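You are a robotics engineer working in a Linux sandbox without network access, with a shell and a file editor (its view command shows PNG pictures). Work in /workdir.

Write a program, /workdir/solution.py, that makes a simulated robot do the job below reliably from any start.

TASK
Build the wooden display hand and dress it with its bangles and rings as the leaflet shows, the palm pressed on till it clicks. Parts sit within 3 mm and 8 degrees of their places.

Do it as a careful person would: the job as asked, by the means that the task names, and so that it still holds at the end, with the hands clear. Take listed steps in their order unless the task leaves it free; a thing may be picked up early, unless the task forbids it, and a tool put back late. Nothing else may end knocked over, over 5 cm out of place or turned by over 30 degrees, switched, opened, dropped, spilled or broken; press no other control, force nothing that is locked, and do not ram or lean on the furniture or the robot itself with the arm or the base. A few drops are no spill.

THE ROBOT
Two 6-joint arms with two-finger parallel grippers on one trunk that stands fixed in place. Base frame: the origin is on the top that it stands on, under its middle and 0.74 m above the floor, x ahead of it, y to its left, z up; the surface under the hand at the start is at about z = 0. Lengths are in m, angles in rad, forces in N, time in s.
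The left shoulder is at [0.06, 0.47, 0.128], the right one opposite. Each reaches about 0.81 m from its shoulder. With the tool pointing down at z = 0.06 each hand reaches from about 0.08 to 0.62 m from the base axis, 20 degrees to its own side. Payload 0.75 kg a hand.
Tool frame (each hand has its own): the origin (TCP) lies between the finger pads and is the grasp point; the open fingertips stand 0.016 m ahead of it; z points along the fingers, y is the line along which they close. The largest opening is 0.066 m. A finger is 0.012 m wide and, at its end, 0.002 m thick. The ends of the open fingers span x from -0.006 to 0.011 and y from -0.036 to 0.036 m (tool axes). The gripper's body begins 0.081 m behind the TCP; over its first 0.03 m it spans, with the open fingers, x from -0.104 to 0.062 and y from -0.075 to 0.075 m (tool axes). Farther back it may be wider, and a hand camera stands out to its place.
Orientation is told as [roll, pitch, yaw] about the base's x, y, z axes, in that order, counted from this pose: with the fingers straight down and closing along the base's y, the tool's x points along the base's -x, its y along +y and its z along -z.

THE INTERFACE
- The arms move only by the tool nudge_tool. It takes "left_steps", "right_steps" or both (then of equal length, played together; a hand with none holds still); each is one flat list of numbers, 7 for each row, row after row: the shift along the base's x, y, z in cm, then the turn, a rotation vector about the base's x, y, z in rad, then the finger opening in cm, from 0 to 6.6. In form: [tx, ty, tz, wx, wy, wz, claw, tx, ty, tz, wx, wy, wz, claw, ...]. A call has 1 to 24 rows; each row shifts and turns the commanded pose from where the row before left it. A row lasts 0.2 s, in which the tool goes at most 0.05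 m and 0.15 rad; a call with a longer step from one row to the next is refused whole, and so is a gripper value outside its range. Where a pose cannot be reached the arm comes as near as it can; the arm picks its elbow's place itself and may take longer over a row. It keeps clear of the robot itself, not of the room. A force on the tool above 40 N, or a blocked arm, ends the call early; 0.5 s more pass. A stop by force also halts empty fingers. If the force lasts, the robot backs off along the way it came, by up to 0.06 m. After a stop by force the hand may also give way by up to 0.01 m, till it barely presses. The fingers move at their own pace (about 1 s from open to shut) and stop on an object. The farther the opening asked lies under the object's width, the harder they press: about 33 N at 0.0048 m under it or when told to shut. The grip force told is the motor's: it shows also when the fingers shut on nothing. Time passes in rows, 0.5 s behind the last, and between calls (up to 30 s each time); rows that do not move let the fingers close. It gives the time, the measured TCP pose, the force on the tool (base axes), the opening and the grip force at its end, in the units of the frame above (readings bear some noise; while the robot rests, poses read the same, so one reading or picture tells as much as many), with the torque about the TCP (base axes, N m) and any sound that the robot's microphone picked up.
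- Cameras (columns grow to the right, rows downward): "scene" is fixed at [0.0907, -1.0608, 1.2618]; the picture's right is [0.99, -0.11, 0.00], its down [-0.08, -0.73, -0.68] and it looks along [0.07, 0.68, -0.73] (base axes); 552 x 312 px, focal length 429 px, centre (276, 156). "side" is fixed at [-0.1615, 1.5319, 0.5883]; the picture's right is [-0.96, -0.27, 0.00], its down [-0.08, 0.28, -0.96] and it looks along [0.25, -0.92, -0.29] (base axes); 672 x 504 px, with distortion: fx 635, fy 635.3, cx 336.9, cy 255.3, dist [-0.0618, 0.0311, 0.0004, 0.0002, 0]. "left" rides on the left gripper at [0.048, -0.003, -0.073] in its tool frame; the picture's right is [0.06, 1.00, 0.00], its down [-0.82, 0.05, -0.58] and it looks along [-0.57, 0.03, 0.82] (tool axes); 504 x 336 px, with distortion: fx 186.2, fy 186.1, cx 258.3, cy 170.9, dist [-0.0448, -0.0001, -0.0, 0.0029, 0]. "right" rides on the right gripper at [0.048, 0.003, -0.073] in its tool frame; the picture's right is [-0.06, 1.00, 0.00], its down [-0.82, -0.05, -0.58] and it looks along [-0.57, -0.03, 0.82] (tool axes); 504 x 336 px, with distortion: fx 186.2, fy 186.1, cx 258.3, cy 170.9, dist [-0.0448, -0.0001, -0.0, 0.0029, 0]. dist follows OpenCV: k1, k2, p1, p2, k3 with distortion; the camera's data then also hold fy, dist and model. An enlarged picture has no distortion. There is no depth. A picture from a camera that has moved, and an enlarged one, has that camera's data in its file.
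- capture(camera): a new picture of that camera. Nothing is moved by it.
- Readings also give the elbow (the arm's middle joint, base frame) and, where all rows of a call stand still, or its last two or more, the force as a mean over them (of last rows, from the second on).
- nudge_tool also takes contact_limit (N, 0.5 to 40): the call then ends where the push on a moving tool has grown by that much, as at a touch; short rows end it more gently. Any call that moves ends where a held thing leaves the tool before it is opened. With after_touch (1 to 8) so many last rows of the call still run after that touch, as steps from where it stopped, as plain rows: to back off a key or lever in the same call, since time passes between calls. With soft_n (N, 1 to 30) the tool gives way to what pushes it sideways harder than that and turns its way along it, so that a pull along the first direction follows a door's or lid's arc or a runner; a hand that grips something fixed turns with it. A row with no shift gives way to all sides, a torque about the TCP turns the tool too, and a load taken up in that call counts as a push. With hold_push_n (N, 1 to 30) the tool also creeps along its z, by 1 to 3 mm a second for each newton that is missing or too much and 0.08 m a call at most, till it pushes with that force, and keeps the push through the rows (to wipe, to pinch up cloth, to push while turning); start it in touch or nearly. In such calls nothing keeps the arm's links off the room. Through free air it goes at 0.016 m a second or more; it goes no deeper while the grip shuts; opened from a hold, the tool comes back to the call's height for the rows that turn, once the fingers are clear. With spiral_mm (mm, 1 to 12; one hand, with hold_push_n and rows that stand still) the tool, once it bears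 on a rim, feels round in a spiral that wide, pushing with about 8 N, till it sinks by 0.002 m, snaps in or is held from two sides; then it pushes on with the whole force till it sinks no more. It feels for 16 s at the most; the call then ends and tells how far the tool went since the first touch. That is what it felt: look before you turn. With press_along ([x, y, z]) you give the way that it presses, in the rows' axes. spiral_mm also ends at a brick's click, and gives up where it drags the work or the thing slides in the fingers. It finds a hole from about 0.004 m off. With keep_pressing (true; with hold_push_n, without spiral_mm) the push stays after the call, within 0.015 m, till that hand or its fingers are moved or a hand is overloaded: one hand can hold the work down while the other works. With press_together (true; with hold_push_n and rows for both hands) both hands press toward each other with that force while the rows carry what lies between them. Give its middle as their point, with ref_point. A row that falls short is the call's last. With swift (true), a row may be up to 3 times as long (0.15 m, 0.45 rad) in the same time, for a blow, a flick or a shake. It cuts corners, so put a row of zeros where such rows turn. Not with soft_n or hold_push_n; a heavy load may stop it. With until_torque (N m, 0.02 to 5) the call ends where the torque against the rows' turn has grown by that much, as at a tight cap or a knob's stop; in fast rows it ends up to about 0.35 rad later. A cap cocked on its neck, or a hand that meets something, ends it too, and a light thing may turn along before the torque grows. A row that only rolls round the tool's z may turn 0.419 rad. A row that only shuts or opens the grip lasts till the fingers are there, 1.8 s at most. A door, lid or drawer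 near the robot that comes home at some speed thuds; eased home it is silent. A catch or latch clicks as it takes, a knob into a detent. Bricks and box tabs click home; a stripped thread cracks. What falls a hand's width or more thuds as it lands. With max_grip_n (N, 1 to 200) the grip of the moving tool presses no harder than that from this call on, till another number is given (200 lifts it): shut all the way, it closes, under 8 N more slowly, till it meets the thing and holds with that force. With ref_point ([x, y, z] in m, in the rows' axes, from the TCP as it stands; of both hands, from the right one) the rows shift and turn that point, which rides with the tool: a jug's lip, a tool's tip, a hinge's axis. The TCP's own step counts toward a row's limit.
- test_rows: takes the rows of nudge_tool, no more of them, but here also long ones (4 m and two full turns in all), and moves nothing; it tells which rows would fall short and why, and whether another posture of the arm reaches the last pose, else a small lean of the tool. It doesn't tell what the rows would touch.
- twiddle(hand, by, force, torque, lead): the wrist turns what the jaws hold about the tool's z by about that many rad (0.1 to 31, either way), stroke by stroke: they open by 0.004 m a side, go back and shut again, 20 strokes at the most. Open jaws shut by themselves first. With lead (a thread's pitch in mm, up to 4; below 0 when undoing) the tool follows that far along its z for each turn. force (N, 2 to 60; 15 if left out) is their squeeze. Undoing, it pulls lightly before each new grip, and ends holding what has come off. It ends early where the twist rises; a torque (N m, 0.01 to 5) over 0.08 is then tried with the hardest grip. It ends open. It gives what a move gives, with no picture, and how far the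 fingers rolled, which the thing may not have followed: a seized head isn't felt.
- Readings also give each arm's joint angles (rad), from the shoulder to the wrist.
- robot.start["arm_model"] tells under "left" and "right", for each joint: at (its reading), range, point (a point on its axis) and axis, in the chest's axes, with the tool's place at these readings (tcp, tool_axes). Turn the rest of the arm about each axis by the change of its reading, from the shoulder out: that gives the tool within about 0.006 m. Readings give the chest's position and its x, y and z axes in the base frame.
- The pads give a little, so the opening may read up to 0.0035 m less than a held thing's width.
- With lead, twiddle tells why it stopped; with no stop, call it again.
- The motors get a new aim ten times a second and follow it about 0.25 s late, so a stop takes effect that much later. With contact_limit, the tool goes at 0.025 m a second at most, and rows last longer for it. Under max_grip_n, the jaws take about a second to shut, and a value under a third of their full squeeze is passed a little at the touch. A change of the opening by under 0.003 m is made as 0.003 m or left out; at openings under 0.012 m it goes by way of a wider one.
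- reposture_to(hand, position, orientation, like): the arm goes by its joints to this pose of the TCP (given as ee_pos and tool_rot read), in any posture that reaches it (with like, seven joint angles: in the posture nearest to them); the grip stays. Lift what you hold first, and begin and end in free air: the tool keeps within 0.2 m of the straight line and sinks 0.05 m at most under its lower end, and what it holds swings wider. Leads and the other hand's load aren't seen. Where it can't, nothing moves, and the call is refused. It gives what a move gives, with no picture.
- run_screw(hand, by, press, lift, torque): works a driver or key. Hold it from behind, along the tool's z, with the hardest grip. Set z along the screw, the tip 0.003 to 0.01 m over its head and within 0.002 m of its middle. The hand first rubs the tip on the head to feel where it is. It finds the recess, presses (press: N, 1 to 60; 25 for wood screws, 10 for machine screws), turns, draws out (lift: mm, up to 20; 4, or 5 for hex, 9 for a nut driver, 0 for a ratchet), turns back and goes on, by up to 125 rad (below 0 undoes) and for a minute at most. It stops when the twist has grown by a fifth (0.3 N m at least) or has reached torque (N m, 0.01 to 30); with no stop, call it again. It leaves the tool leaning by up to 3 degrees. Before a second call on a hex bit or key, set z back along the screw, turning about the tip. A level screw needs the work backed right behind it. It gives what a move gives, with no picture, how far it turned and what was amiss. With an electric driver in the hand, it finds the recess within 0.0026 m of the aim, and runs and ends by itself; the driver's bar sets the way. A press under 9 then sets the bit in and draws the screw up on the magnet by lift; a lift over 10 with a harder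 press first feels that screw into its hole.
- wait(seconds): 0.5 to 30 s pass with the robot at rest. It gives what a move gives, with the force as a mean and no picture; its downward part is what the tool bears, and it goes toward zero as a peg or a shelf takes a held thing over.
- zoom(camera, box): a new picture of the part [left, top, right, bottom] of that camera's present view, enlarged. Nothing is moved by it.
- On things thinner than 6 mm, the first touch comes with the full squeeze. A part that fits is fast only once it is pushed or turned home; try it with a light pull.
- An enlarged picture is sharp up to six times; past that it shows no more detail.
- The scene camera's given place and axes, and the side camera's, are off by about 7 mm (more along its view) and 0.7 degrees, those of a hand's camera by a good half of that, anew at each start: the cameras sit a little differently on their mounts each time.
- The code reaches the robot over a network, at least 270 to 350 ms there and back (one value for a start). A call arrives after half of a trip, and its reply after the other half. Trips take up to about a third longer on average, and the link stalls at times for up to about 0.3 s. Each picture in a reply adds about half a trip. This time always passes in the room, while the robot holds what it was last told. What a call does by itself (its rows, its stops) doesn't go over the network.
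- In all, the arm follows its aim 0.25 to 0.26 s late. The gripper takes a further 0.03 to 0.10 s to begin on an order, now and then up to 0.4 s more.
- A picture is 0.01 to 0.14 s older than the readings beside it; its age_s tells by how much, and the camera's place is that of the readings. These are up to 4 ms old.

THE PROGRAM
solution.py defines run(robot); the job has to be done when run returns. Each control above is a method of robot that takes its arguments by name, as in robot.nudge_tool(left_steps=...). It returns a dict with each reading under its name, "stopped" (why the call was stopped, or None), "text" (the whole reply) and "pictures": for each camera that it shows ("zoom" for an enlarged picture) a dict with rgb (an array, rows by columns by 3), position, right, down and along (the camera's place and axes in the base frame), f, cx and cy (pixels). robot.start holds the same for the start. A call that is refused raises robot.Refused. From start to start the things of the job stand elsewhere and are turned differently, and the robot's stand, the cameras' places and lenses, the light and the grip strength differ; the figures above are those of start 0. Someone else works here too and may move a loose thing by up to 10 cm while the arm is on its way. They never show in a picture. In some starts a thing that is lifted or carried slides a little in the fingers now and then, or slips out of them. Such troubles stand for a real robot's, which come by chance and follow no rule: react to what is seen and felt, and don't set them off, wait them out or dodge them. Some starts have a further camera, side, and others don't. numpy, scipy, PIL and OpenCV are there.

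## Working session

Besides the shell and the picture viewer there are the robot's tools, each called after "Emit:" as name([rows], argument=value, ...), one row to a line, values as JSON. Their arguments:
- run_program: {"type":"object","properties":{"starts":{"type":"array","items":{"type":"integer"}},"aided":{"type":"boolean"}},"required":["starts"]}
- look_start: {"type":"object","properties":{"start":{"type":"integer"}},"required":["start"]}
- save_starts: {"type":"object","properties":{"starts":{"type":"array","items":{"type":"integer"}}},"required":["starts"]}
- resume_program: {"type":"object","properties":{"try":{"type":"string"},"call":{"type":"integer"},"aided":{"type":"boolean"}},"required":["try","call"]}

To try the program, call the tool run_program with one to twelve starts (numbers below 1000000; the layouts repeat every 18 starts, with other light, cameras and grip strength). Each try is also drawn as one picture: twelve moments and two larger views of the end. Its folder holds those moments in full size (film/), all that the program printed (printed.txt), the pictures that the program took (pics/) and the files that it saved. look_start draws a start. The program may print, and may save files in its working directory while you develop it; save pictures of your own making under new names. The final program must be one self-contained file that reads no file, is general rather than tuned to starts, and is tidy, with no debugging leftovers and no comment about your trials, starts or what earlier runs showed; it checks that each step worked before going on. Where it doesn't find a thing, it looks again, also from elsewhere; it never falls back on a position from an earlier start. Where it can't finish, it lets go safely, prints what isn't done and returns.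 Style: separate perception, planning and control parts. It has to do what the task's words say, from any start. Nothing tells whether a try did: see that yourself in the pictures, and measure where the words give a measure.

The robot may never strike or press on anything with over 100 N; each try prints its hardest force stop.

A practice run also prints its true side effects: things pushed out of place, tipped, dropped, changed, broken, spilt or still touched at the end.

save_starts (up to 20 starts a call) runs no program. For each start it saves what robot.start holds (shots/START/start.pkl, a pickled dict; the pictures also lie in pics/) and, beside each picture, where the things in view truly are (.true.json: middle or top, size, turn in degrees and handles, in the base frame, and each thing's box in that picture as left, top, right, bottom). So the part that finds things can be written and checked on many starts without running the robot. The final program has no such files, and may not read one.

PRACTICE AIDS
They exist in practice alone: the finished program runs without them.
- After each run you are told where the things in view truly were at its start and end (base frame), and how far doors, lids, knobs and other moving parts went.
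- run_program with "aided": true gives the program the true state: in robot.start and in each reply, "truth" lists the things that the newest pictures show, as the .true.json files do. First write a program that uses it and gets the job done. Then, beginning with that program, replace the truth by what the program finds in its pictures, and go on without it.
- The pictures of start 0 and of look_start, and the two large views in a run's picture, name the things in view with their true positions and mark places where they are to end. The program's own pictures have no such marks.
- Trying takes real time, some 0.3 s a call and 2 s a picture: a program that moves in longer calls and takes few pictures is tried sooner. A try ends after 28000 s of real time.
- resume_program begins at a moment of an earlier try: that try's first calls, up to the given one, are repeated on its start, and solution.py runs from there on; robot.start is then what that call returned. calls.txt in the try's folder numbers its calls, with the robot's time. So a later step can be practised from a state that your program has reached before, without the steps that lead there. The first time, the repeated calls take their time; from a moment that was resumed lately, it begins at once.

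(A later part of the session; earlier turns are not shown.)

```bash
cd /workdir && ls && wc -l src/*.py exp/rig.py exp/full.py && cat build.sh
```

```text
__pycache__
build.sh
dev.py
exp
mont.py
pics
runs
shapefit.py
shots
solution.py
src
start0
t1.py
t10.py
t11.py
t12.py
t13.py
t14.py
t15.py
t16.py
t17.py
t18.py
t19.py
t2.py
t20.py
t21.py
t22.py
t23.py
t3.py
t4.py
t5.py
t6.py
t7.py
t8.py
t9.py
tmp
truth_all.py
   114 src/10_geometry.py
    67 src/20_kinematics.py
   156 src/30_shapes.py
    41 src/35_kit.py
   202 src/40_pictures.py
    72 src/45_table.py
   172 src/50_belief.py
    82 src/55_eyes.py
   167 src/57_finder.py
   161 src/60_room.py
   243 src/65_plans.py
   238 src/70_arm.py
   113 src/75_scout.py
   191 src/80_work.py
   154 src/90_job.py
   113 exp/rig.py
    21 exp/full.py
  2307 total
#!/bin/bash
cd /workdir; cat src/*.py $@ > solution.py; python3 -c "import ast;ast.parse(open('/workdir/solution.py').read())"
```

```bash
cd /workdir && cat src/60_room.py src/75_scout.py
```

```text
# ======================================================================================
# Planning: free space, paths and viewpoints
# ======================================================================================

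OPEN = 0.066
BODY_BALLS = np.array([*[(x, y, -88, 17) for x in (-9, 7) for y in range(-63, 64, 21)],
                       (30, 0, -89, 12), (47, 0, -85, 16), (-12, 0, -120, 34), (-8, 0, -155, 34), (-58, 0, -122, 22),
                       *[(x, y, z, 22) for x, z in ((-80, -121), (-99, -112)) for y in (-10, 10)]]) * MM
JAW_BACKS = (0.7, 5, 10, 16, 24, 34, 46, 60, 76)
NIMBLE = np.r_[np.repeat(np.interp(JAW_BACKS, (10, 76), (4, 1.5)), 8), np.ones(len(BODY_BALLS))]


def hand_balls(opening):
    """Balls (x, y, z, radius) that fill the jaws and the gripper's body, in the tool's frame."""
    balls = []
    for back in JAW_BACKS:
        low, high, inner, thick = jaw_section(min(back, 65))
        for x in np.linspace(low + thick / 4, high - thick / 4, 4):
            balls += [(x, side * (opening / MM / 2 + inner + thick / 2), JAW_TIP - back, thick / 2) for side in (1, -1)]
    return np.vstack([np.array(balls) * MM, BODY_BALLS])


def moved_balls(T, balls):
    return np.c_[apply(T, balls[:, :3]), balls[:, 3]]


def arm_balls(points):
    """Balls along the upper arm, then along the forearm."""
    return np.vstack([np.c_[np.linspace(points[1], points[2], 8), np.full(8, 0.048)],
                      np.c_[np.linspace(points[2], points[3], 9)[1:], np.full(8, 0.036)]])


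def ball_gaps(a, b):
    return (cdist(a[:, :3], b[:, :3]) - b[:, 3]).min(1) - a[:, 3]


def other_side(side):
    return "left" if side == "right" else "right"


class Room:
    """What one arm has to keep clear of, as believed now."""

    def __init__(self, belief, side, opening=None, ignore=(), alone=False, reserved=()):
        self.kin = belief.arms[side].kin
        self.hand = hand_balls(belief.arms[side].opening if opening is None else opening)
        self.load = np.zeros((0, 4))
        placed = [(np.eye(4), solid) for solid in self.furniture(belief)]
        for name in belief.things():
            if name in ignore:
                continue
            if belief.root(name) == side:
                skin = apply(belief.between(side, name), KIT[name].skin)
                self.load = np.vstack([self.load, np.c_[skin, np.zeros(len(skin))]])
            else:
                placed += [(belief.pose(name), solid) for solid in KIT[name].solids]
        views = np.array([inverse(T @ solid.local) for T, solid in placed])
        self.turns, self.shifts = views[:, :3, :3].reshape(-1, 3).T, views[:, :3, 3]
        self.sizes = np.array([solid.sizes for _, solid in placed])
        self.balls = np.c_[np.linspace((0, 0, 0.06), (-0.17, 0, 0.55), 18), np.full(18, 0.032)]
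        self.balls = np.vstack([self.balls, (-0.12, 0, 0.63, 0.08)])
        lowest = (apply(belief.pose(side), np.vstack([self.hand, self.load])[:, :3]))[:, 2].min()
        self.floor = np.clip(lowest - 0.03, 0, ROD_TOP * MM) if belief.lacks_parts() else 0
        mate = belief.arms[other_side(side)]
        for joints in [] if alone else [belief.true_joints(mate.side), *reserved]:
            T, points, _ = mate.kin.chain(joints)
            balls = np.vstack([moved_balls(T, hand_balls(mate.opening))[::3], arm_balls(points)])
            self.balls = np.vstack([self.balls, np.c_[balls[:, :3], np.minimum(balls[:, 3] * 1.6, balls[:, 3] + 0.012)]])

    @staticmethod
    def furniture(belief):
        """The robot's own stands and the screen behind the table; until found, wherever the leaflet may be."""
        solids = [drum(48, 0, 75)]
        for arm in belief.arms.values():
            x, y, _ = arm.kin.shoulder / MM
            solids += [drum(110, 0, 22, at=pose((x, y, 0))), drum(72, 0, 95, at=pose((x, y, 0))),
                       Solid(75, 60, 0, 70, at=pose((x - 130, y, 0)))]
        if "leaflet" in belief:
            back = max(belief.pose("leaflet")[0, 3] / MM + 105, 660)
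            return solids + [Solid(50, 900, 0, 480, at=pose((back + 50, 0, 0)))]
        return solids + [Solid(50, 900, 0, 480, at=pose((710, 0, 0))), Solid(100, 450, 0, 270, at=pose((610, 250, 0)))]

    def distances(self, points):
        p = np.abs((points @ self.turns).reshape(len(points), -1, 3) + self.shifts) - self.sizes[:, :3]
        flat = np.hypot(*np.maximum(p[..., :2], 0).T).T + np.minimum(p[..., :2].max(2), 0) - self.sizes[:, 3]
        flat = np.maximum(flat, -flat - self.sizes[:, 4])
        return (np.hypot(np.maximum(flat, 0), np.maximum(p[..., 2], 0))
                + np.minimum(np.maximum(flat, p[..., 2]), 0)).min(1)

    def gaps(self, balls):
        solids = np.minimum(self.distances(balls[:, :3]), balls[:, 2] - self.floor) - balls[:, 3]
        return np.minimum(solids, ball_gaps(balls, self.balls))

    def clearance(self, joints, working=False):
        """Least distance of the arm, its hand and its load from anything. At work the jaws need less room."""
        T, points, _ = self.kin.chain(joints)
        hand, links = moved_balls(T, self.hand if working else np.vstack([self.hand, self.load])), arm_balls(points)
        gaps = self.gaps(np.vstack([hand, links[4:]]))
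        if working:
            gaps[:len(hand)] = (gaps[:len(hand)] + 1.5 * MM) * NIMBLE
        out = (points[3] - points[0]) @ rz(joints[0])[:, 0]
        return min(gaps.min(), ball_gaps(hand, links[:-3]).min() + 0.005, out - 0.05)

    def passes(self, a, b, room):
        n = int(np.abs((b - a) * (0.6, 0.6, 0.45, 0.2, 0.25, 0.12)).sum() / 0.02) + 2
        order = sorted(range(1, n), key=lambda i: -(i & -i))
        return all(self.clearance(a + (b - a) * i / n) >= room for i in order)

    def path(self, start, goal):
        """Joint waypoints from start to goal, or None."""
        room = min(0.028, self.clearance(start) - 0.002, self.clearance(goal) - 0.002)
        if self.passes(start, goal, room):
            return [start, goal]
        chance = np.random.default_rng(0)
        trees = [[[start]], [[goal]]]
        for attempt in range(400):
            own, far = trees[attempt % 2], trees[1 - attempt % 2]
            if attempt < 8:
                branch = own[0]
                via = self.kin.solve(shifted(self.kin.forward(branch[-1]), UP * 0.05 * (1 + attempt // 2)))
            else:
                branch = own[chance.integers(len(own))]
                via = branch[-1] + (far[0][0] - branch[-1]) * chance.uniform(0, 0.7, 6) + chance.normal(0, 0.25, 6)
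            via = np.clip(via, self.kin.low, self.kin.high)
            if self.clearance(via) < 0.03 or not self.passes(branch[-1], via, room if len(branch) == 1 else 0.025):
                continue
            own.append(branch + [via])
            for end in sorted(far, key=lambda b: np.abs(b[-1] - via).max() + len(b))[:3]:
                if self.passes(via, end[-1], room if len(end) == 1 else 0.025):
                    route = own[-1] + end[::-1]
                    return route[::-1] if attempt % 2 else route
        return None

    def sees(self, eye, target, short=0.035):
        """Whether the line of sight is free until shortly before the target."""
        line = np.linspace(eye, target + unit(eye - target) * short, 24)
        return self.gaps(np.c_[line, np.full(24, 0.003)]).min() > 0

    def viewpoint(self, start, mount, target, cost, distances=(0.17, 0.22, 0.28, 0.36), short=0.035, aside=17 * DEG):
        """Joints from which the hand's camera sees a target; cost rates the direction toward the camera."""
        options = []
        base = heading(target - self.kin.shoulder)
        for azimuth in base + np.arange(-180, 180, 15) * DEG:
            for slant in np.arange(5, 86, 10) * DEG:
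                sight = tool_axes(azimuth, slant)
                rating = cost(-sight[:, 2])
                if not np.isfinite(rating):
                    continue
                for roll in (0, np.pi / 2, -np.pi / 2, 0.9 * np.pi, -0.9 * np.pi):
                    R = sight @ rz(roll) @ ry(aside)
                    for distance in distances:
                        eye = target - sight[:, 2] * distance
                        joints = self.kin.solve(pose(eye - R @ mount[:3, 3], R))
                        if self.kin.margin(joints) > 0.08:
                            options.append((rating + 4 * distance + 0.2 * np.abs(joints - start).max(), joints, eye))
        for _, joints, eye in sorted(options, key=lambda option: option[0]):
            if self.clearance(joints) > 0.03 and self.sees(eye, target, short):
                return joints
        return None


# ======================================================================================
# Control: looking around
# ======================================================================================


class Scout:
    """Brings the hands' cameras to where they see what has to be known."""

    def __init__(self, hands, eyes):
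        self.hands, self.eyes, self.belief, self.arms = hands, eyes, eyes.belief, eyes.arms
        self.finder = Finder(self.belief, eyes)

    def view(self, target, cost, distances, short=0.1, aside=15 * DEG):
        """Bring an empty hand's camera to see a point. Returns its side, or None if neither can."""
        belief = self.belief
        for side, arm in sorted(self.arms.items(), key=lambda item: norm(item[1].kin.shoulder - target)):
            mount = belief.locals[side + " camera"]
            joints = Room(belief, side, OPEN, alone=True).viewpoint(belief.true_joints(side), mount, target, cost,
                                                                    distances, short, aside)
            if joints is None or belief.resting_on(side):
                continue
            goal, arm.claw = arm.kin.forward(joints), OPEN
            if not Room(belief, side).sees((goal @ mount)[:3, 3], target, short):
                self.hands.park(other_side(side))
            self.hands.reach(side, [goal])
            return side
        return None

    def views(self, target, rise, count, short=0.05):
        """Yields the side that sees a point, from a new direction each time."""
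        used = []
        for _ in range(count):
            side = self.view(target, lambda way: 3 * abs(way[2] - rise) + sum(3 * max(way @ u, 0) ** 4 for u in used),
                             (0.24, 0.3, 0.38), short)
            if side:
                used.append(unit(self.belief.pose(side + " camera")[:3, 3] - target))
                yield side

    def watch(self, side, point, axis, poses):
        """Bring the other hand's camera to see a point from the side, across the working hand's own view."""
        belief, mate = self.belief, other_side(side)
        own = unit(np.cross(axis, np.cross(belief.pose(side + " camera")[:3, 3] - point, axis)))
        room = Room(belief, mate, OPEN, reserved=[self.arms[side].kin.solve(T) for T in poses])
        joints = room.viewpoint(belief.true_joints(mate), belief.locals[mate + " camera"], point,
                                lambda way: 2.5 * (way @ own) ** 2 + 2 * abs(way @ axis - 0.35))
        if joints is None:
            raise Trouble("there is no free view of the work")
        self.arms[mate].claw = OPEN
        self.hands.go(mate, joints)

    def scan(self, side):
        self.finder.scan(side, Room(self.belief, side))

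    def search(self, around):
        """Look over the table, from a point outward, until no part is missing."""
        for rise, distances in ((0.92, (0.38, 0.44)), (0.75, (0.34, 0.4)), (0.98, (0.28, 0.34))):
            while self.belief.lacks_parts() and (target := self.finder.next_target(around)) is not None:
                if side := self.view(target, lambda way: 4 * abs(way[2] - rise), distances, aside=9 * DEG):
                    self.scan(side)
            if not self.belief.lacks_parts():
                return
            self.finder.start_over()
            self.belief.unsettle()
        raise Trouble("not found: " + ", ".join(name for name in self.belief.missing if name not in SCENERY))

    def find_leaflet(self):
        self.finder.miss("leaflet")
        for y in (0.22, 0.4, 0.0, -0.25):
            if "leaflet" in self.belief:
                return
            if side := self.view(np.array([0.52, y, 0.1]), lambda way: 6 * norm(way - (-0.6, 0, 0.8)), (0.5, 0.56), 0.25):
                self.scan(side)

    def read_board(self):
        for front, rise in ((-1, 0.6), (1, 0.65), (-1, 0.8), (1, 0.45), (-1, 0.45)):
            best = self.belief.pose("board")[:3, :3] @ (0, front * np.sqrt(1 - rise ** 2), rise)
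            side = self.view(self.belief.middle("board") + UP * 0.03, lambda way: 4 * norm(way - best), (0.32, 0.38))
            if side and self.finder.read_board(side):
                return side
            if front > 0:
                self.find_anew("board")
        raise Trouble("the fingers and rings on the board could not be told apart")

    def survey(self):
        """Find everything. The thumb comes last, when the fingers that it resembles are known."""
        for side in self.arms:
            self.scan(side)
        self.search(np.array([0.25, 0, 0]))
        self.finder.sort_bangles()
        self.find_leaflet()
        side = self.read_board()
        self.finder.miss("thumb")
        self.scan(side)
        self.search(self.belief.middle("board"))

    def find_anew(self, name):
        around = self.belief.middle(name) * (1, 1, 0)
        self.finder.miss(name)
        self.search(around)

    def still_there(self, name):
        return any(self.eyes.look(side, name, least=0.7)
                   for side in self.views(self.belief.middle(name), 0.7, 2, KIT[name].shape.radius + 0.02))

    def on_bearer(self, name, sides=()):
        """Whether a part is on its bearer, as the given cameras or else new views show."""
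        seat = SEATS[name]
        guesses = [seat.lifted(height) for height in np.arange(0, seat.entry, 0.007)]
        middle = apply(self.belief.pose(seat.bearer) @ seat.pose, KIT[name].shape.middle)
        return any(self.finder.on_bearer(side, name, seat.bearer, guesses)
                   for side in chain(sides, self.views(middle, 0.4, 2, 0.065)))
```

```bash
cd /workdir && cat src/10_geometry.py src/20_kinematics.py src/30_shapes.py src/35_kit.py
```

```text
from copy import copy
from itertools import chain

import cv2
import numpy as np
from scipy.optimize import linear_sum_assignment
from scipy.spatial import ConvexHull
from scipy.spatial.distance import cdist
from scipy.spatial.transform import Rotation

# ======================================================================================
# Geometry
# ======================================================================================

MM = 1e-3
DEG = np.pi / 180
UP = np.array([0.0, 0.0, 1.0])


def unit(v):
    v = np.asarray(v, float)
    return v / np.maximum(np.linalg.norm(v, axis=-1, keepdims=True), 1e-12)


def norm(v):
    return np.linalg.norm(v, axis=-1)


def wrap(angle):
    return (angle + np.pi) % (2 * np.pi) - np.pi


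def heading(v):
    return np.arctan2(v[1], v[0])


def angle_between(a, b):
    return np.arccos(np.clip(unit(a) @ unit(b), -1, 1))


def rot(vector):
    """Rotation matrix of a rotation vector."""
    return cv2.Rodrigues(np.asarray(vector, float))[0]


def rotvec(matrix):
    return Rotation.from_matrix(matrix[:3, :3]).as_rotvec()


def rx(a):
    return rot([a, 0, 0])


def ry(a):
    return rot([0, a, 0])


def rz(a):
    return rot([0, 0, a])


def swing(a, b):
    """The least rotation that takes direction a to direction b."""
    return rot(unit(np.cross(a, b)) * angle_between(a, b))


def pose(position=(0, 0, 0), rotation=None):
    T = np.eye(4)
    T[:3, 3] = position
    if rotation is not None:
        T[:3, :3] = rotation
    return T


def inverse(T):
    return pose(-T[:3, :3].T @ T[:3, 3], T[:3, :3].T)


def apply(T, points):
    return np.asarray(points, float) @ T[:3, :3].T + T[:3, 3]


def shifted(T, shift):
    return pose(T[:3, 3] + shift, T[:3, :3])


def levelled(T):
    """The nearest pose that stands upright on the table."""
    return pose(T[:3, 3] * (1, 1, 0), rz(heading(T[:3, 0])))


def twist_pose(twist):
    """Pose of a six-vector: shift, then rotation vector."""
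    return pose(twist[:3], rot(twist[3:]))


def pose_twist(T):
    return np.r_[T[:3, 3], rotvec(T)]


def step_between(A, B):
    """Shift and turn, in base axes, that lead from pose A to pose B."""
    return np.r_[B[:3, 3] - A[:3, 3], rotvec(B[:3, :3] @ A[:3, :3].T)]


def stepped(T, step):
    return pose(T[:3, 3] + step[:3], rot(step[3:]) @ T[:3, :3])


def tool_axes(azimuth, tilt, roll=0.0):
    """Tool that points toward azimuth, raised by tilt from straight down."""
    return rz(azimuth) @ ry(np.pi - tilt) @ rz(roll)


# ======================================================================================
# Kinematics
# ======================================================================================


class Kinematics:
    """One arm: waist, shoulder, elbow, forearm roll, wrist bend, tool roll."""

    def __init__(self, model, chest):
        used = [0, 1, 3, 4, 5, 6]
        points = np.array(model["point"])[used]
        mirror = np.sign(model["axis"][0][2])
        self.used = used
        self.sign = np.array([mirror, 1, 1, mirror, 1, mirror])
        self.shoulder = points[1] + chest
        upper = points[2] - points[1]
        at = np.array(model["at"])[used] * self.sign
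        self.upper = norm(upper)
        self.fore = norm(points[4] - points[2])
        self.hand = norm(np.array(model["tcp"]) - points[4])
        self.crank = np.arctan2(upper @ rz(at[0])[:, 0], upper[2]) - at[1]
        self.low, self.high = np.array(model["range"])[used].T + np.array([[0.06], [-0.06]])
        self.low[2] = self.crank + 0.25
        self.low[4] = 0.2

    def chain(self, q):
        """Tool pose, a point on each joint's axis, and the axes."""
        waist = rz(q[0])
        elbow = self.shoulder + waist @ ry(q[1] + self.crank)[:, 2] * self.upper
        forearm = waist @ ry(q[1] + q[2]) @ rz(q[3])
        wrist = elbow + forearm[:, 2] * self.fore
        tool = forearm @ ry(q[4]) @ rz(q[5])
        points = np.array([self.shoulder, self.shoulder, elbow, wrist, wrist, wrist])
        axes = np.array([UP, waist[:, 1], waist[:, 1], forearm[:, 2], forearm[:, 1], tool[:, 2]])
        return pose(wrist + tool[:, 2] * self.hand, tool), points, axes

    def forward(self, q):
        return self.chain(q)[0]

    def jacobian(self, q):
        T, points, axes = self.chain(q)
        return np.hstack([np.cross(axes, T[:3, 3] - points), axes]).T

    def burden(self, q, load=0.0):
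        """About the torque that the arm's weight and its load put on each joint."""
        T, points, axes = self.chain(q)
        weights = ((8, points[1:3].mean(0), 2), (7.5, points[2:4].mean(0), 4),
                   (6.5, points[3] + T[:3, 2] * 0.075, 6), (load, T[:3, 3], 6))
        return sum(force * (np.cross(UP, at - points) * axes).sum(1) * (np.arange(6) < n) for force, at, n in weights)

    def solve(self, T):
        """Joint angles for a tool pose, whatever the joints' ranges."""
        reach = T[:3, 3] - T[:3, 2] * self.hand - self.shoulder
        a, b, d = self.upper, self.fore, norm(reach)
        bend = np.arccos(np.clip((d * d - a * a - b * b) / (2 * a * b), -1, 1))
        lean = np.arctan2(norm(reach[:2]), reach[2]) - np.arctan2(b * np.sin(bend), a + b * np.cos(bend))
        waist = heading(reach)
        W = (rz(waist) @ ry(lean + bend)).T @ T[:3, :3]
        return np.array([waist, lean - self.crank, bend + self.crank, np.arctan2(W[1, 2], W[0, 2]),
                         np.arccos(np.clip(W[2, 2], -1, 1)), np.arctan2(W[2, 1], -W[2, 0])])

    def margin(self, q):
        """How far the joints are inside their ranges, and the wrist is from the waist's axis."""
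        out = self.upper * np.sin(q[1] + self.crank) + self.fore * np.sin(q[1] + q[2])
        return min((q - self.low).min(), (self.high - q).min(), 8 * (out - 0.085))


# ======================================================================================
# Shapes of the kit and of the jaws, in mm
# ======================================================================================


def oval(half_x, half_y, z, sides=32, x=0.0):
    """Level ring: two half circles of radius half_y, joined by straight sides."""
    a = (np.arange(sides) + 0.5) * 2 * np.pi / sides
    r = half_y * (1 + (np.pi / sides) ** 2 / 6)
    return np.c_[x + r * np.cos(a) + (half_x - half_y) * np.sign(np.cos(a)), r * np.sin(a), np.full(sides, z)]


def lathe(profile, sides=24):
    return np.array([oval(r, r, z, sides) for r, z in profile])


def bar(sections):
    return np.array([[(x, y, z), (-x, y, z), (-x, -y, z), (x, -y, z)] for x, y, z in sections], float)


def block(half_x, half_y, low, high):
    return bar([(0, 0, low), (half_x, half_y, low), (half_x, half_y, high), (0, 0, high)])


class Shape:
    """A solid made of lofts; each loft is a stack of rings, from the underside outward and up."""

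    def __init__(self, *lofts):
        quads, normals, ends, sides = [], [], [], []
        for rings in lofts:
            a = rings * MM
            b = np.roll(a, -1, 1)
            quad = np.stack([a[:-1], b[:-1], b[1:], a[1:]], 2)
            normal = unit(np.cross(quad[:, :, 2] - quad[:, :, 0], quad[:, :, 3] - quad[:, :, 1]))
            quads.append(quad.reshape(-1, 4, 3))
            normals.append(normal.reshape(-1, 3))
            for p, q, m, n in ((a[1:-1], b[1:-1], normal[1:], normal[:-1]),
                               (a[1:], a[:-1], normal, np.roll(normal, 1, 1))):
                ends.append(np.stack([p, q], 2).reshape(-1, 2, 3))
                sides.append(np.stack([m, n], 2).reshape(-1, 2, 3))
        self.quads, self.normals = np.vstack(quads), np.vstack(normals)
        ends, sides = np.vstack(ends), np.vstack(sides)
        along = ends[:, 1] - ends[:, 0]
        convex = (np.cross(sides[:, 0], sides[:, 1]) * along).sum(1) > 1e-7
        self.ends, self.sides = ends[convex], sides[convex]
        self.sharp = (self.sides[:, 0] * self.sides[:, 1]).sum(1) < 0.55
        self.corners = np.unique(self.quads.reshape(-1, 3).round(6), axis=0)
        self.middle = (self.corners.min(0) + self.corners.max(0)) / 2
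        self.radius = norm(self.corners - self.middle).max()

    def edges(self, eye, spacing):
        """Points on the silhouette and on sharp edges, their directions, and which are silhouette."""
        facing = (self.sides * (eye - self.ends.mean(1))[:, None]).sum(2) > 0
        rim = facing[:, 0] != facing[:, 1]
        use = rim | (self.sharp & facing[:, 0])
        ends, rim = np.where(facing[use, :1, None], self.ends[use], self.ends[use, ::-1]), rim[use]
        length = norm(unit(ends[:, 1] - eye) - unit(ends[:, 0] - eye))
        total = np.cumsum(length)
        marks = np.arange(spacing / 2, length.sum(), spacing)
        k = np.searchsorted(total, marks)
        along = ends[k, 1] - ends[k, 0]
        return ends[k, 1] - along * ((total[k] - marks) / length[k])[:, None], unit(along), rim[k]

    def depth(self, placed, rays):
        """Depth at which rays (x/z, y/z) meet the shape, whose pose in the camera is given."""
        quads, normals = apply(placed, self.quads), self.normals @ placed[:3, :3].T
        offset = (quads.mean(1) * normals).sum(1)
        front = (offset < 0) & (quads[:, :, 2].min(1) > MM)
        flat = (quads[front, :, :2] / quads[front, :, 2:]).astype(np.float32)
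        low, high = flat.min(1), flat.max(1)
        x, y = rays.astype(np.float32).T[:, :, None]
        i, j = np.nonzero((x >= low[:, 0]) & (x <= high[:, 0]) & (y >= low[:, 1]) & (y <= high[:, 1]))
        a = flat[j] - rays[i, None]
        b = np.roll(a, -1, 1)
        inside = (a[..., 0] * b[..., 1] - a[..., 1] * b[..., 0] <= 1e-12).all(1)
        i, j = i[inside], np.nonzero(front)[0][j[inside]]
        depth = np.full(len(rays), np.inf)
        np.minimum.at(depth, i, np.abs(offset[j] / ((normals[j, :2] * rays[i]).sum(1) + normals[j, 2] - 1e-12)))
        return depth


PEG = 13
FOOT_TOP, ROD_TOP, WRIST_TOP, BANGLE_TOP, RING_TOP = 20, 120, 75.4, 15, 9
SOCKETS = {"thumb": pose((-63.7, 0, 60.8), ry(-24.5 * DEG)), "index": pose((-34.5, 0, 89)),
           "middle": pose((-11.5, 0, 92)), "third": pose((11.5, 0, 89)), "little": pose((34.5, 0, 86))}
DIGITS = {"thumb": (10, 50, [0.5]), "index": (7.9, 66, [0.41, 0.7]), "middle": (7.9, 80, [0.41, 0.7]),
          "third": (7.9, 66, [0.41, 0.7]), "little": (7, 50, [0.41, 0.7])}


def digit_shape(radius, length, joints):
    """A finger with its origin where the peg meets the body."""
    profile = [(0, -PEG), (3, -PEG), (4, 1 - PEG), (4, 0), (radius, 0)]
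    for joint in joints:
        r, z = radius * (1 - 0.07 * joint), joint * length
        profile += [(r, z - 0.035 * length), (0.86 * r, z - 0.015 * length), (0.86 * r, z + 0.015 * length),
                    (r - 0.1, z + 0.035 * length)]
    profile += [(radius * r, length - radius * z) for r, z in
                ((0.91, 1.1), (0.83, 0.68), (0.65, 0.3), (0.35, 0), (0, 0))]
    return Shape(lathe(profile, 16))


def palm_shape():
    body = np.array([oval(*s) for s in ((0, 0, 0), (20.8, 18.8, 0), (35.7, 16, 26), (45, 13, 50), (46.5, 12, 72),
                                        (0, 0, 72))])
    slot = bar([(0, 0, 3), (6.5, 3, 3), (6.5, 3, -0.05), (7.5, 4, -0.05)])
    neck = apply(SOCKETS["thumb"], lathe([(11.8, -15.5), (0, -15.5)], 32))
    ball = np.array([oval(0, 0, 8, x=-15), oval(13.4, 13.4, 8, x=-15), oval(20.2, 13, 31.6, x=-36), *neck])
    knuckles = []
    for name, T in SOCKETS.items():
        r, low = (11.8, -15.5) if name == "thumb" else (11, 72 - T[2, 3])
        knuckles.append(apply(T, lathe([(r, low), (r, -0.8), (r - 0.8, 0), (4.4, 0), (4.4, -14), (0, -14)])))
    return Shape(body, slot, ball, *knuckles)


FOOT = Shape(lathe([(0, 0), (66, 0), (66, FOOT_TOP - 1), (65, FOOT_TOP), (0, FOOT_TOP)], 64),
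             bar([(6, 2.5, FOOT_TOP), (6, 2.5, ROD_TOP - 4.5), (4.5, 1, ROD_TOP), (0, 0, ROD_TOP)]),
             bar([(25.5, 8.3, 20.6), (25.5, 8.3, 20.9), (0, 0, 20.9)]) + (0, -50.2, 0))
WRIST = Shape(lathe([(7, 1), (7, 0), (28.5, 0), (28.5, 40), (27.5, 50), (25.5, 60), (21, WRIST_TOP),
                     (7, WRIST_TOP), (7, 1)], 40))
BANGLE = Shape(lathe([(30.2, 1), (30.2, 0), (33.6, 0), (34.5, 4), (34.5, 11), (33.6, BANGLE_TOP),
                      (30.2, BANGLE_TOP), (30.2, 1)], 48))
RING = Shape(lathe([(8.9, 1), (8.9, 0), (11.3, 0), (11.3, RING_TOP), (8.9, RING_TOP), (8.9, 1)]))
PALM = palm_shape()
BOARD_HOLES = [(x, 33.5, 22) for x in (-86, -43, 0, 43, 86)]
BOARD_POSTS = [(x, -25.5, 18) for x in (-70, 0, 70)]
BOARD = Shape(block(110, 52.5, 0, 5), block(110, 19, 5, 22)[1:] + (0, 33.5, 0),
              *[lathe([(10.5, -13), (10.5, 0), (7.5, 0), (7.5, 6), (0, 6)]) + p for p in BOARD_POSTS])
LEAFLET_FACE = pose((0, -95, 0), rx(-27 * DEG))
LEAFLET = Shape(apply(LEAFLET_FACE, block(210, 1, 0, 297)))
CASE = Shape(block(80, 55, 35, 70))
DIGIT_SHAPES = {name: digit_shape(*size) for name, size in DIGITS.items()}
JAW_TIP, JAW_X = 16, 4.1


def jaw_section(back):
    """Least and greatest x, inner face and thickness of a jaw, this far behind its tip."""
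    return (max(JAW_X - 5.2 - 0.4 * back, -28), JAW_X + 5.2 + 0.195 * back + max(back - 52, 0) * 0.4,
            0.1 * back - 0.1, min(1.3 + 0.37 * back, 19))


def jaws_shape(opening, backs):
    lofts = []
    for side in (1, -1):
        rings = []
        for back in backs:
            low, high, inner, thick = jaw_section(back)
            middle = ((low + high) / 2, side * (opening / MM / 2 + inner + thick / 2), 0)
            rings.append(bar([((high - low) / 2, thick / 2, JAW_TIP - back)])[0] + middle)
        lofts.append(np.array(rings + [np.tile(rings[-1].mean(0), (4, 1))]))
    return Shape(*lofts)


GRIPPER_BODY = Shape(block(22, 76, -100, -76), block(32, 28, -220, -100) - (10, 0, 0),
                     block(38, 26, -138, -95) - (78, 0, 0), block(20, 12, -96, -74) + (40, 0, 0))


class Solid:
    """A block with rounded upright edges, or its wall alone, for telling what the arms would touch."""

    def __init__(self, half_x, half_y, low, high, corner=0.0, wall=None, at=np.eye(4)):
        self.local = pose(apply(at, (0, 0, (low + high) / 2)) * MM, at[:3, :3])
        self.sizes = np.array([half_x - corner, half_y - corner, (high - low) / 2, corner, wall or 1e4]) * MM


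def drum(radius, low, high, wall=None, at=np.eye(4)):
    return Solid(radius, radius, low, high, radius, wall, at)


class Part:
    """Girth (mm) is the radius of the largest circle inside its outline as it lies on the table."""

    def __init__(self, shape, material, girth, solids):
        self.shape, self.material, self.girth, self.solids = shape, material, girth * MM, solids
        hull = shape.corners[ConvexHull(shape.corners).vertices]
        self.skin = hull[np.unique((hull / 0.009).round(), axis=0, return_index=True)[1]]


SCENERY = ("leaflet", "case")
BANGLES = ("red bangle", "white bangle", "green bangle")
FINGERS = ("index", "middle", "third", "little")
RINGS = (("gold ring", "index", 0), ("silver ring", "third", 0), ("blue ring", "third", 1))
KIT = {"foot": Part(FOOT, "iron", 62, [drum(66, 0, FOOT_TOP), Solid(6, 2.5, 0, ROD_TOP)]),
       "wrist": Part(WRIST, "wood", 28, [drum(28.5, 0, 58), drum(23, 0, WRIST_TOP)]),
       "palm": Part(PALM, "wood", 38, [Solid(33, 18, 0, 26, 18), Solid(46, 14, 26, 72, 14),
                                       Solid(20, 13, 20, 48, 13, at=pose((-45, 0, 0))),
                                       *[drum(11.5, -20, 0, at=T) for T in SOCKETS.values()]]),
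       "board": Part(BOARD, "wood", 46, [Solid(110, 52.5, 0, 5), Solid(110, 19, 0, 22, at=pose((0, 33.5, 0))),
                                         *[drum(10.5, -18, 0, at=pose(p)) for p in BOARD_POSTS]]),
       "leaflet": Part(LEAFLET, "card", 140, [Solid(210, 3, 0, 297, at=LEAFLET_FACE), Solid(210, 97, 0, 4),
                                               Solid(130, 45, 0, 190, at=pose((0, 50, 0)))]),
       "case": Part(CASE, "card", 55, [Solid(84, 60, 0, 70)]),
       **{name: Part(BANGLE, "resin", 34, [drum(34.5, 0, BANGLE_TOP, 4.3)]) for name in BANGLES},
       **{name: Part(RING, "metal", 11, [drum(11.3, 0, RING_TOP)]) for name, _, _ in RINGS},
       **{name: Part(DIGIT_SHAPES[name], "wood", size[0], [drum(size[0], 0, size[1]), drum(4, -PEG, 0)])
          for name, size in DIGITS.items()}}
```

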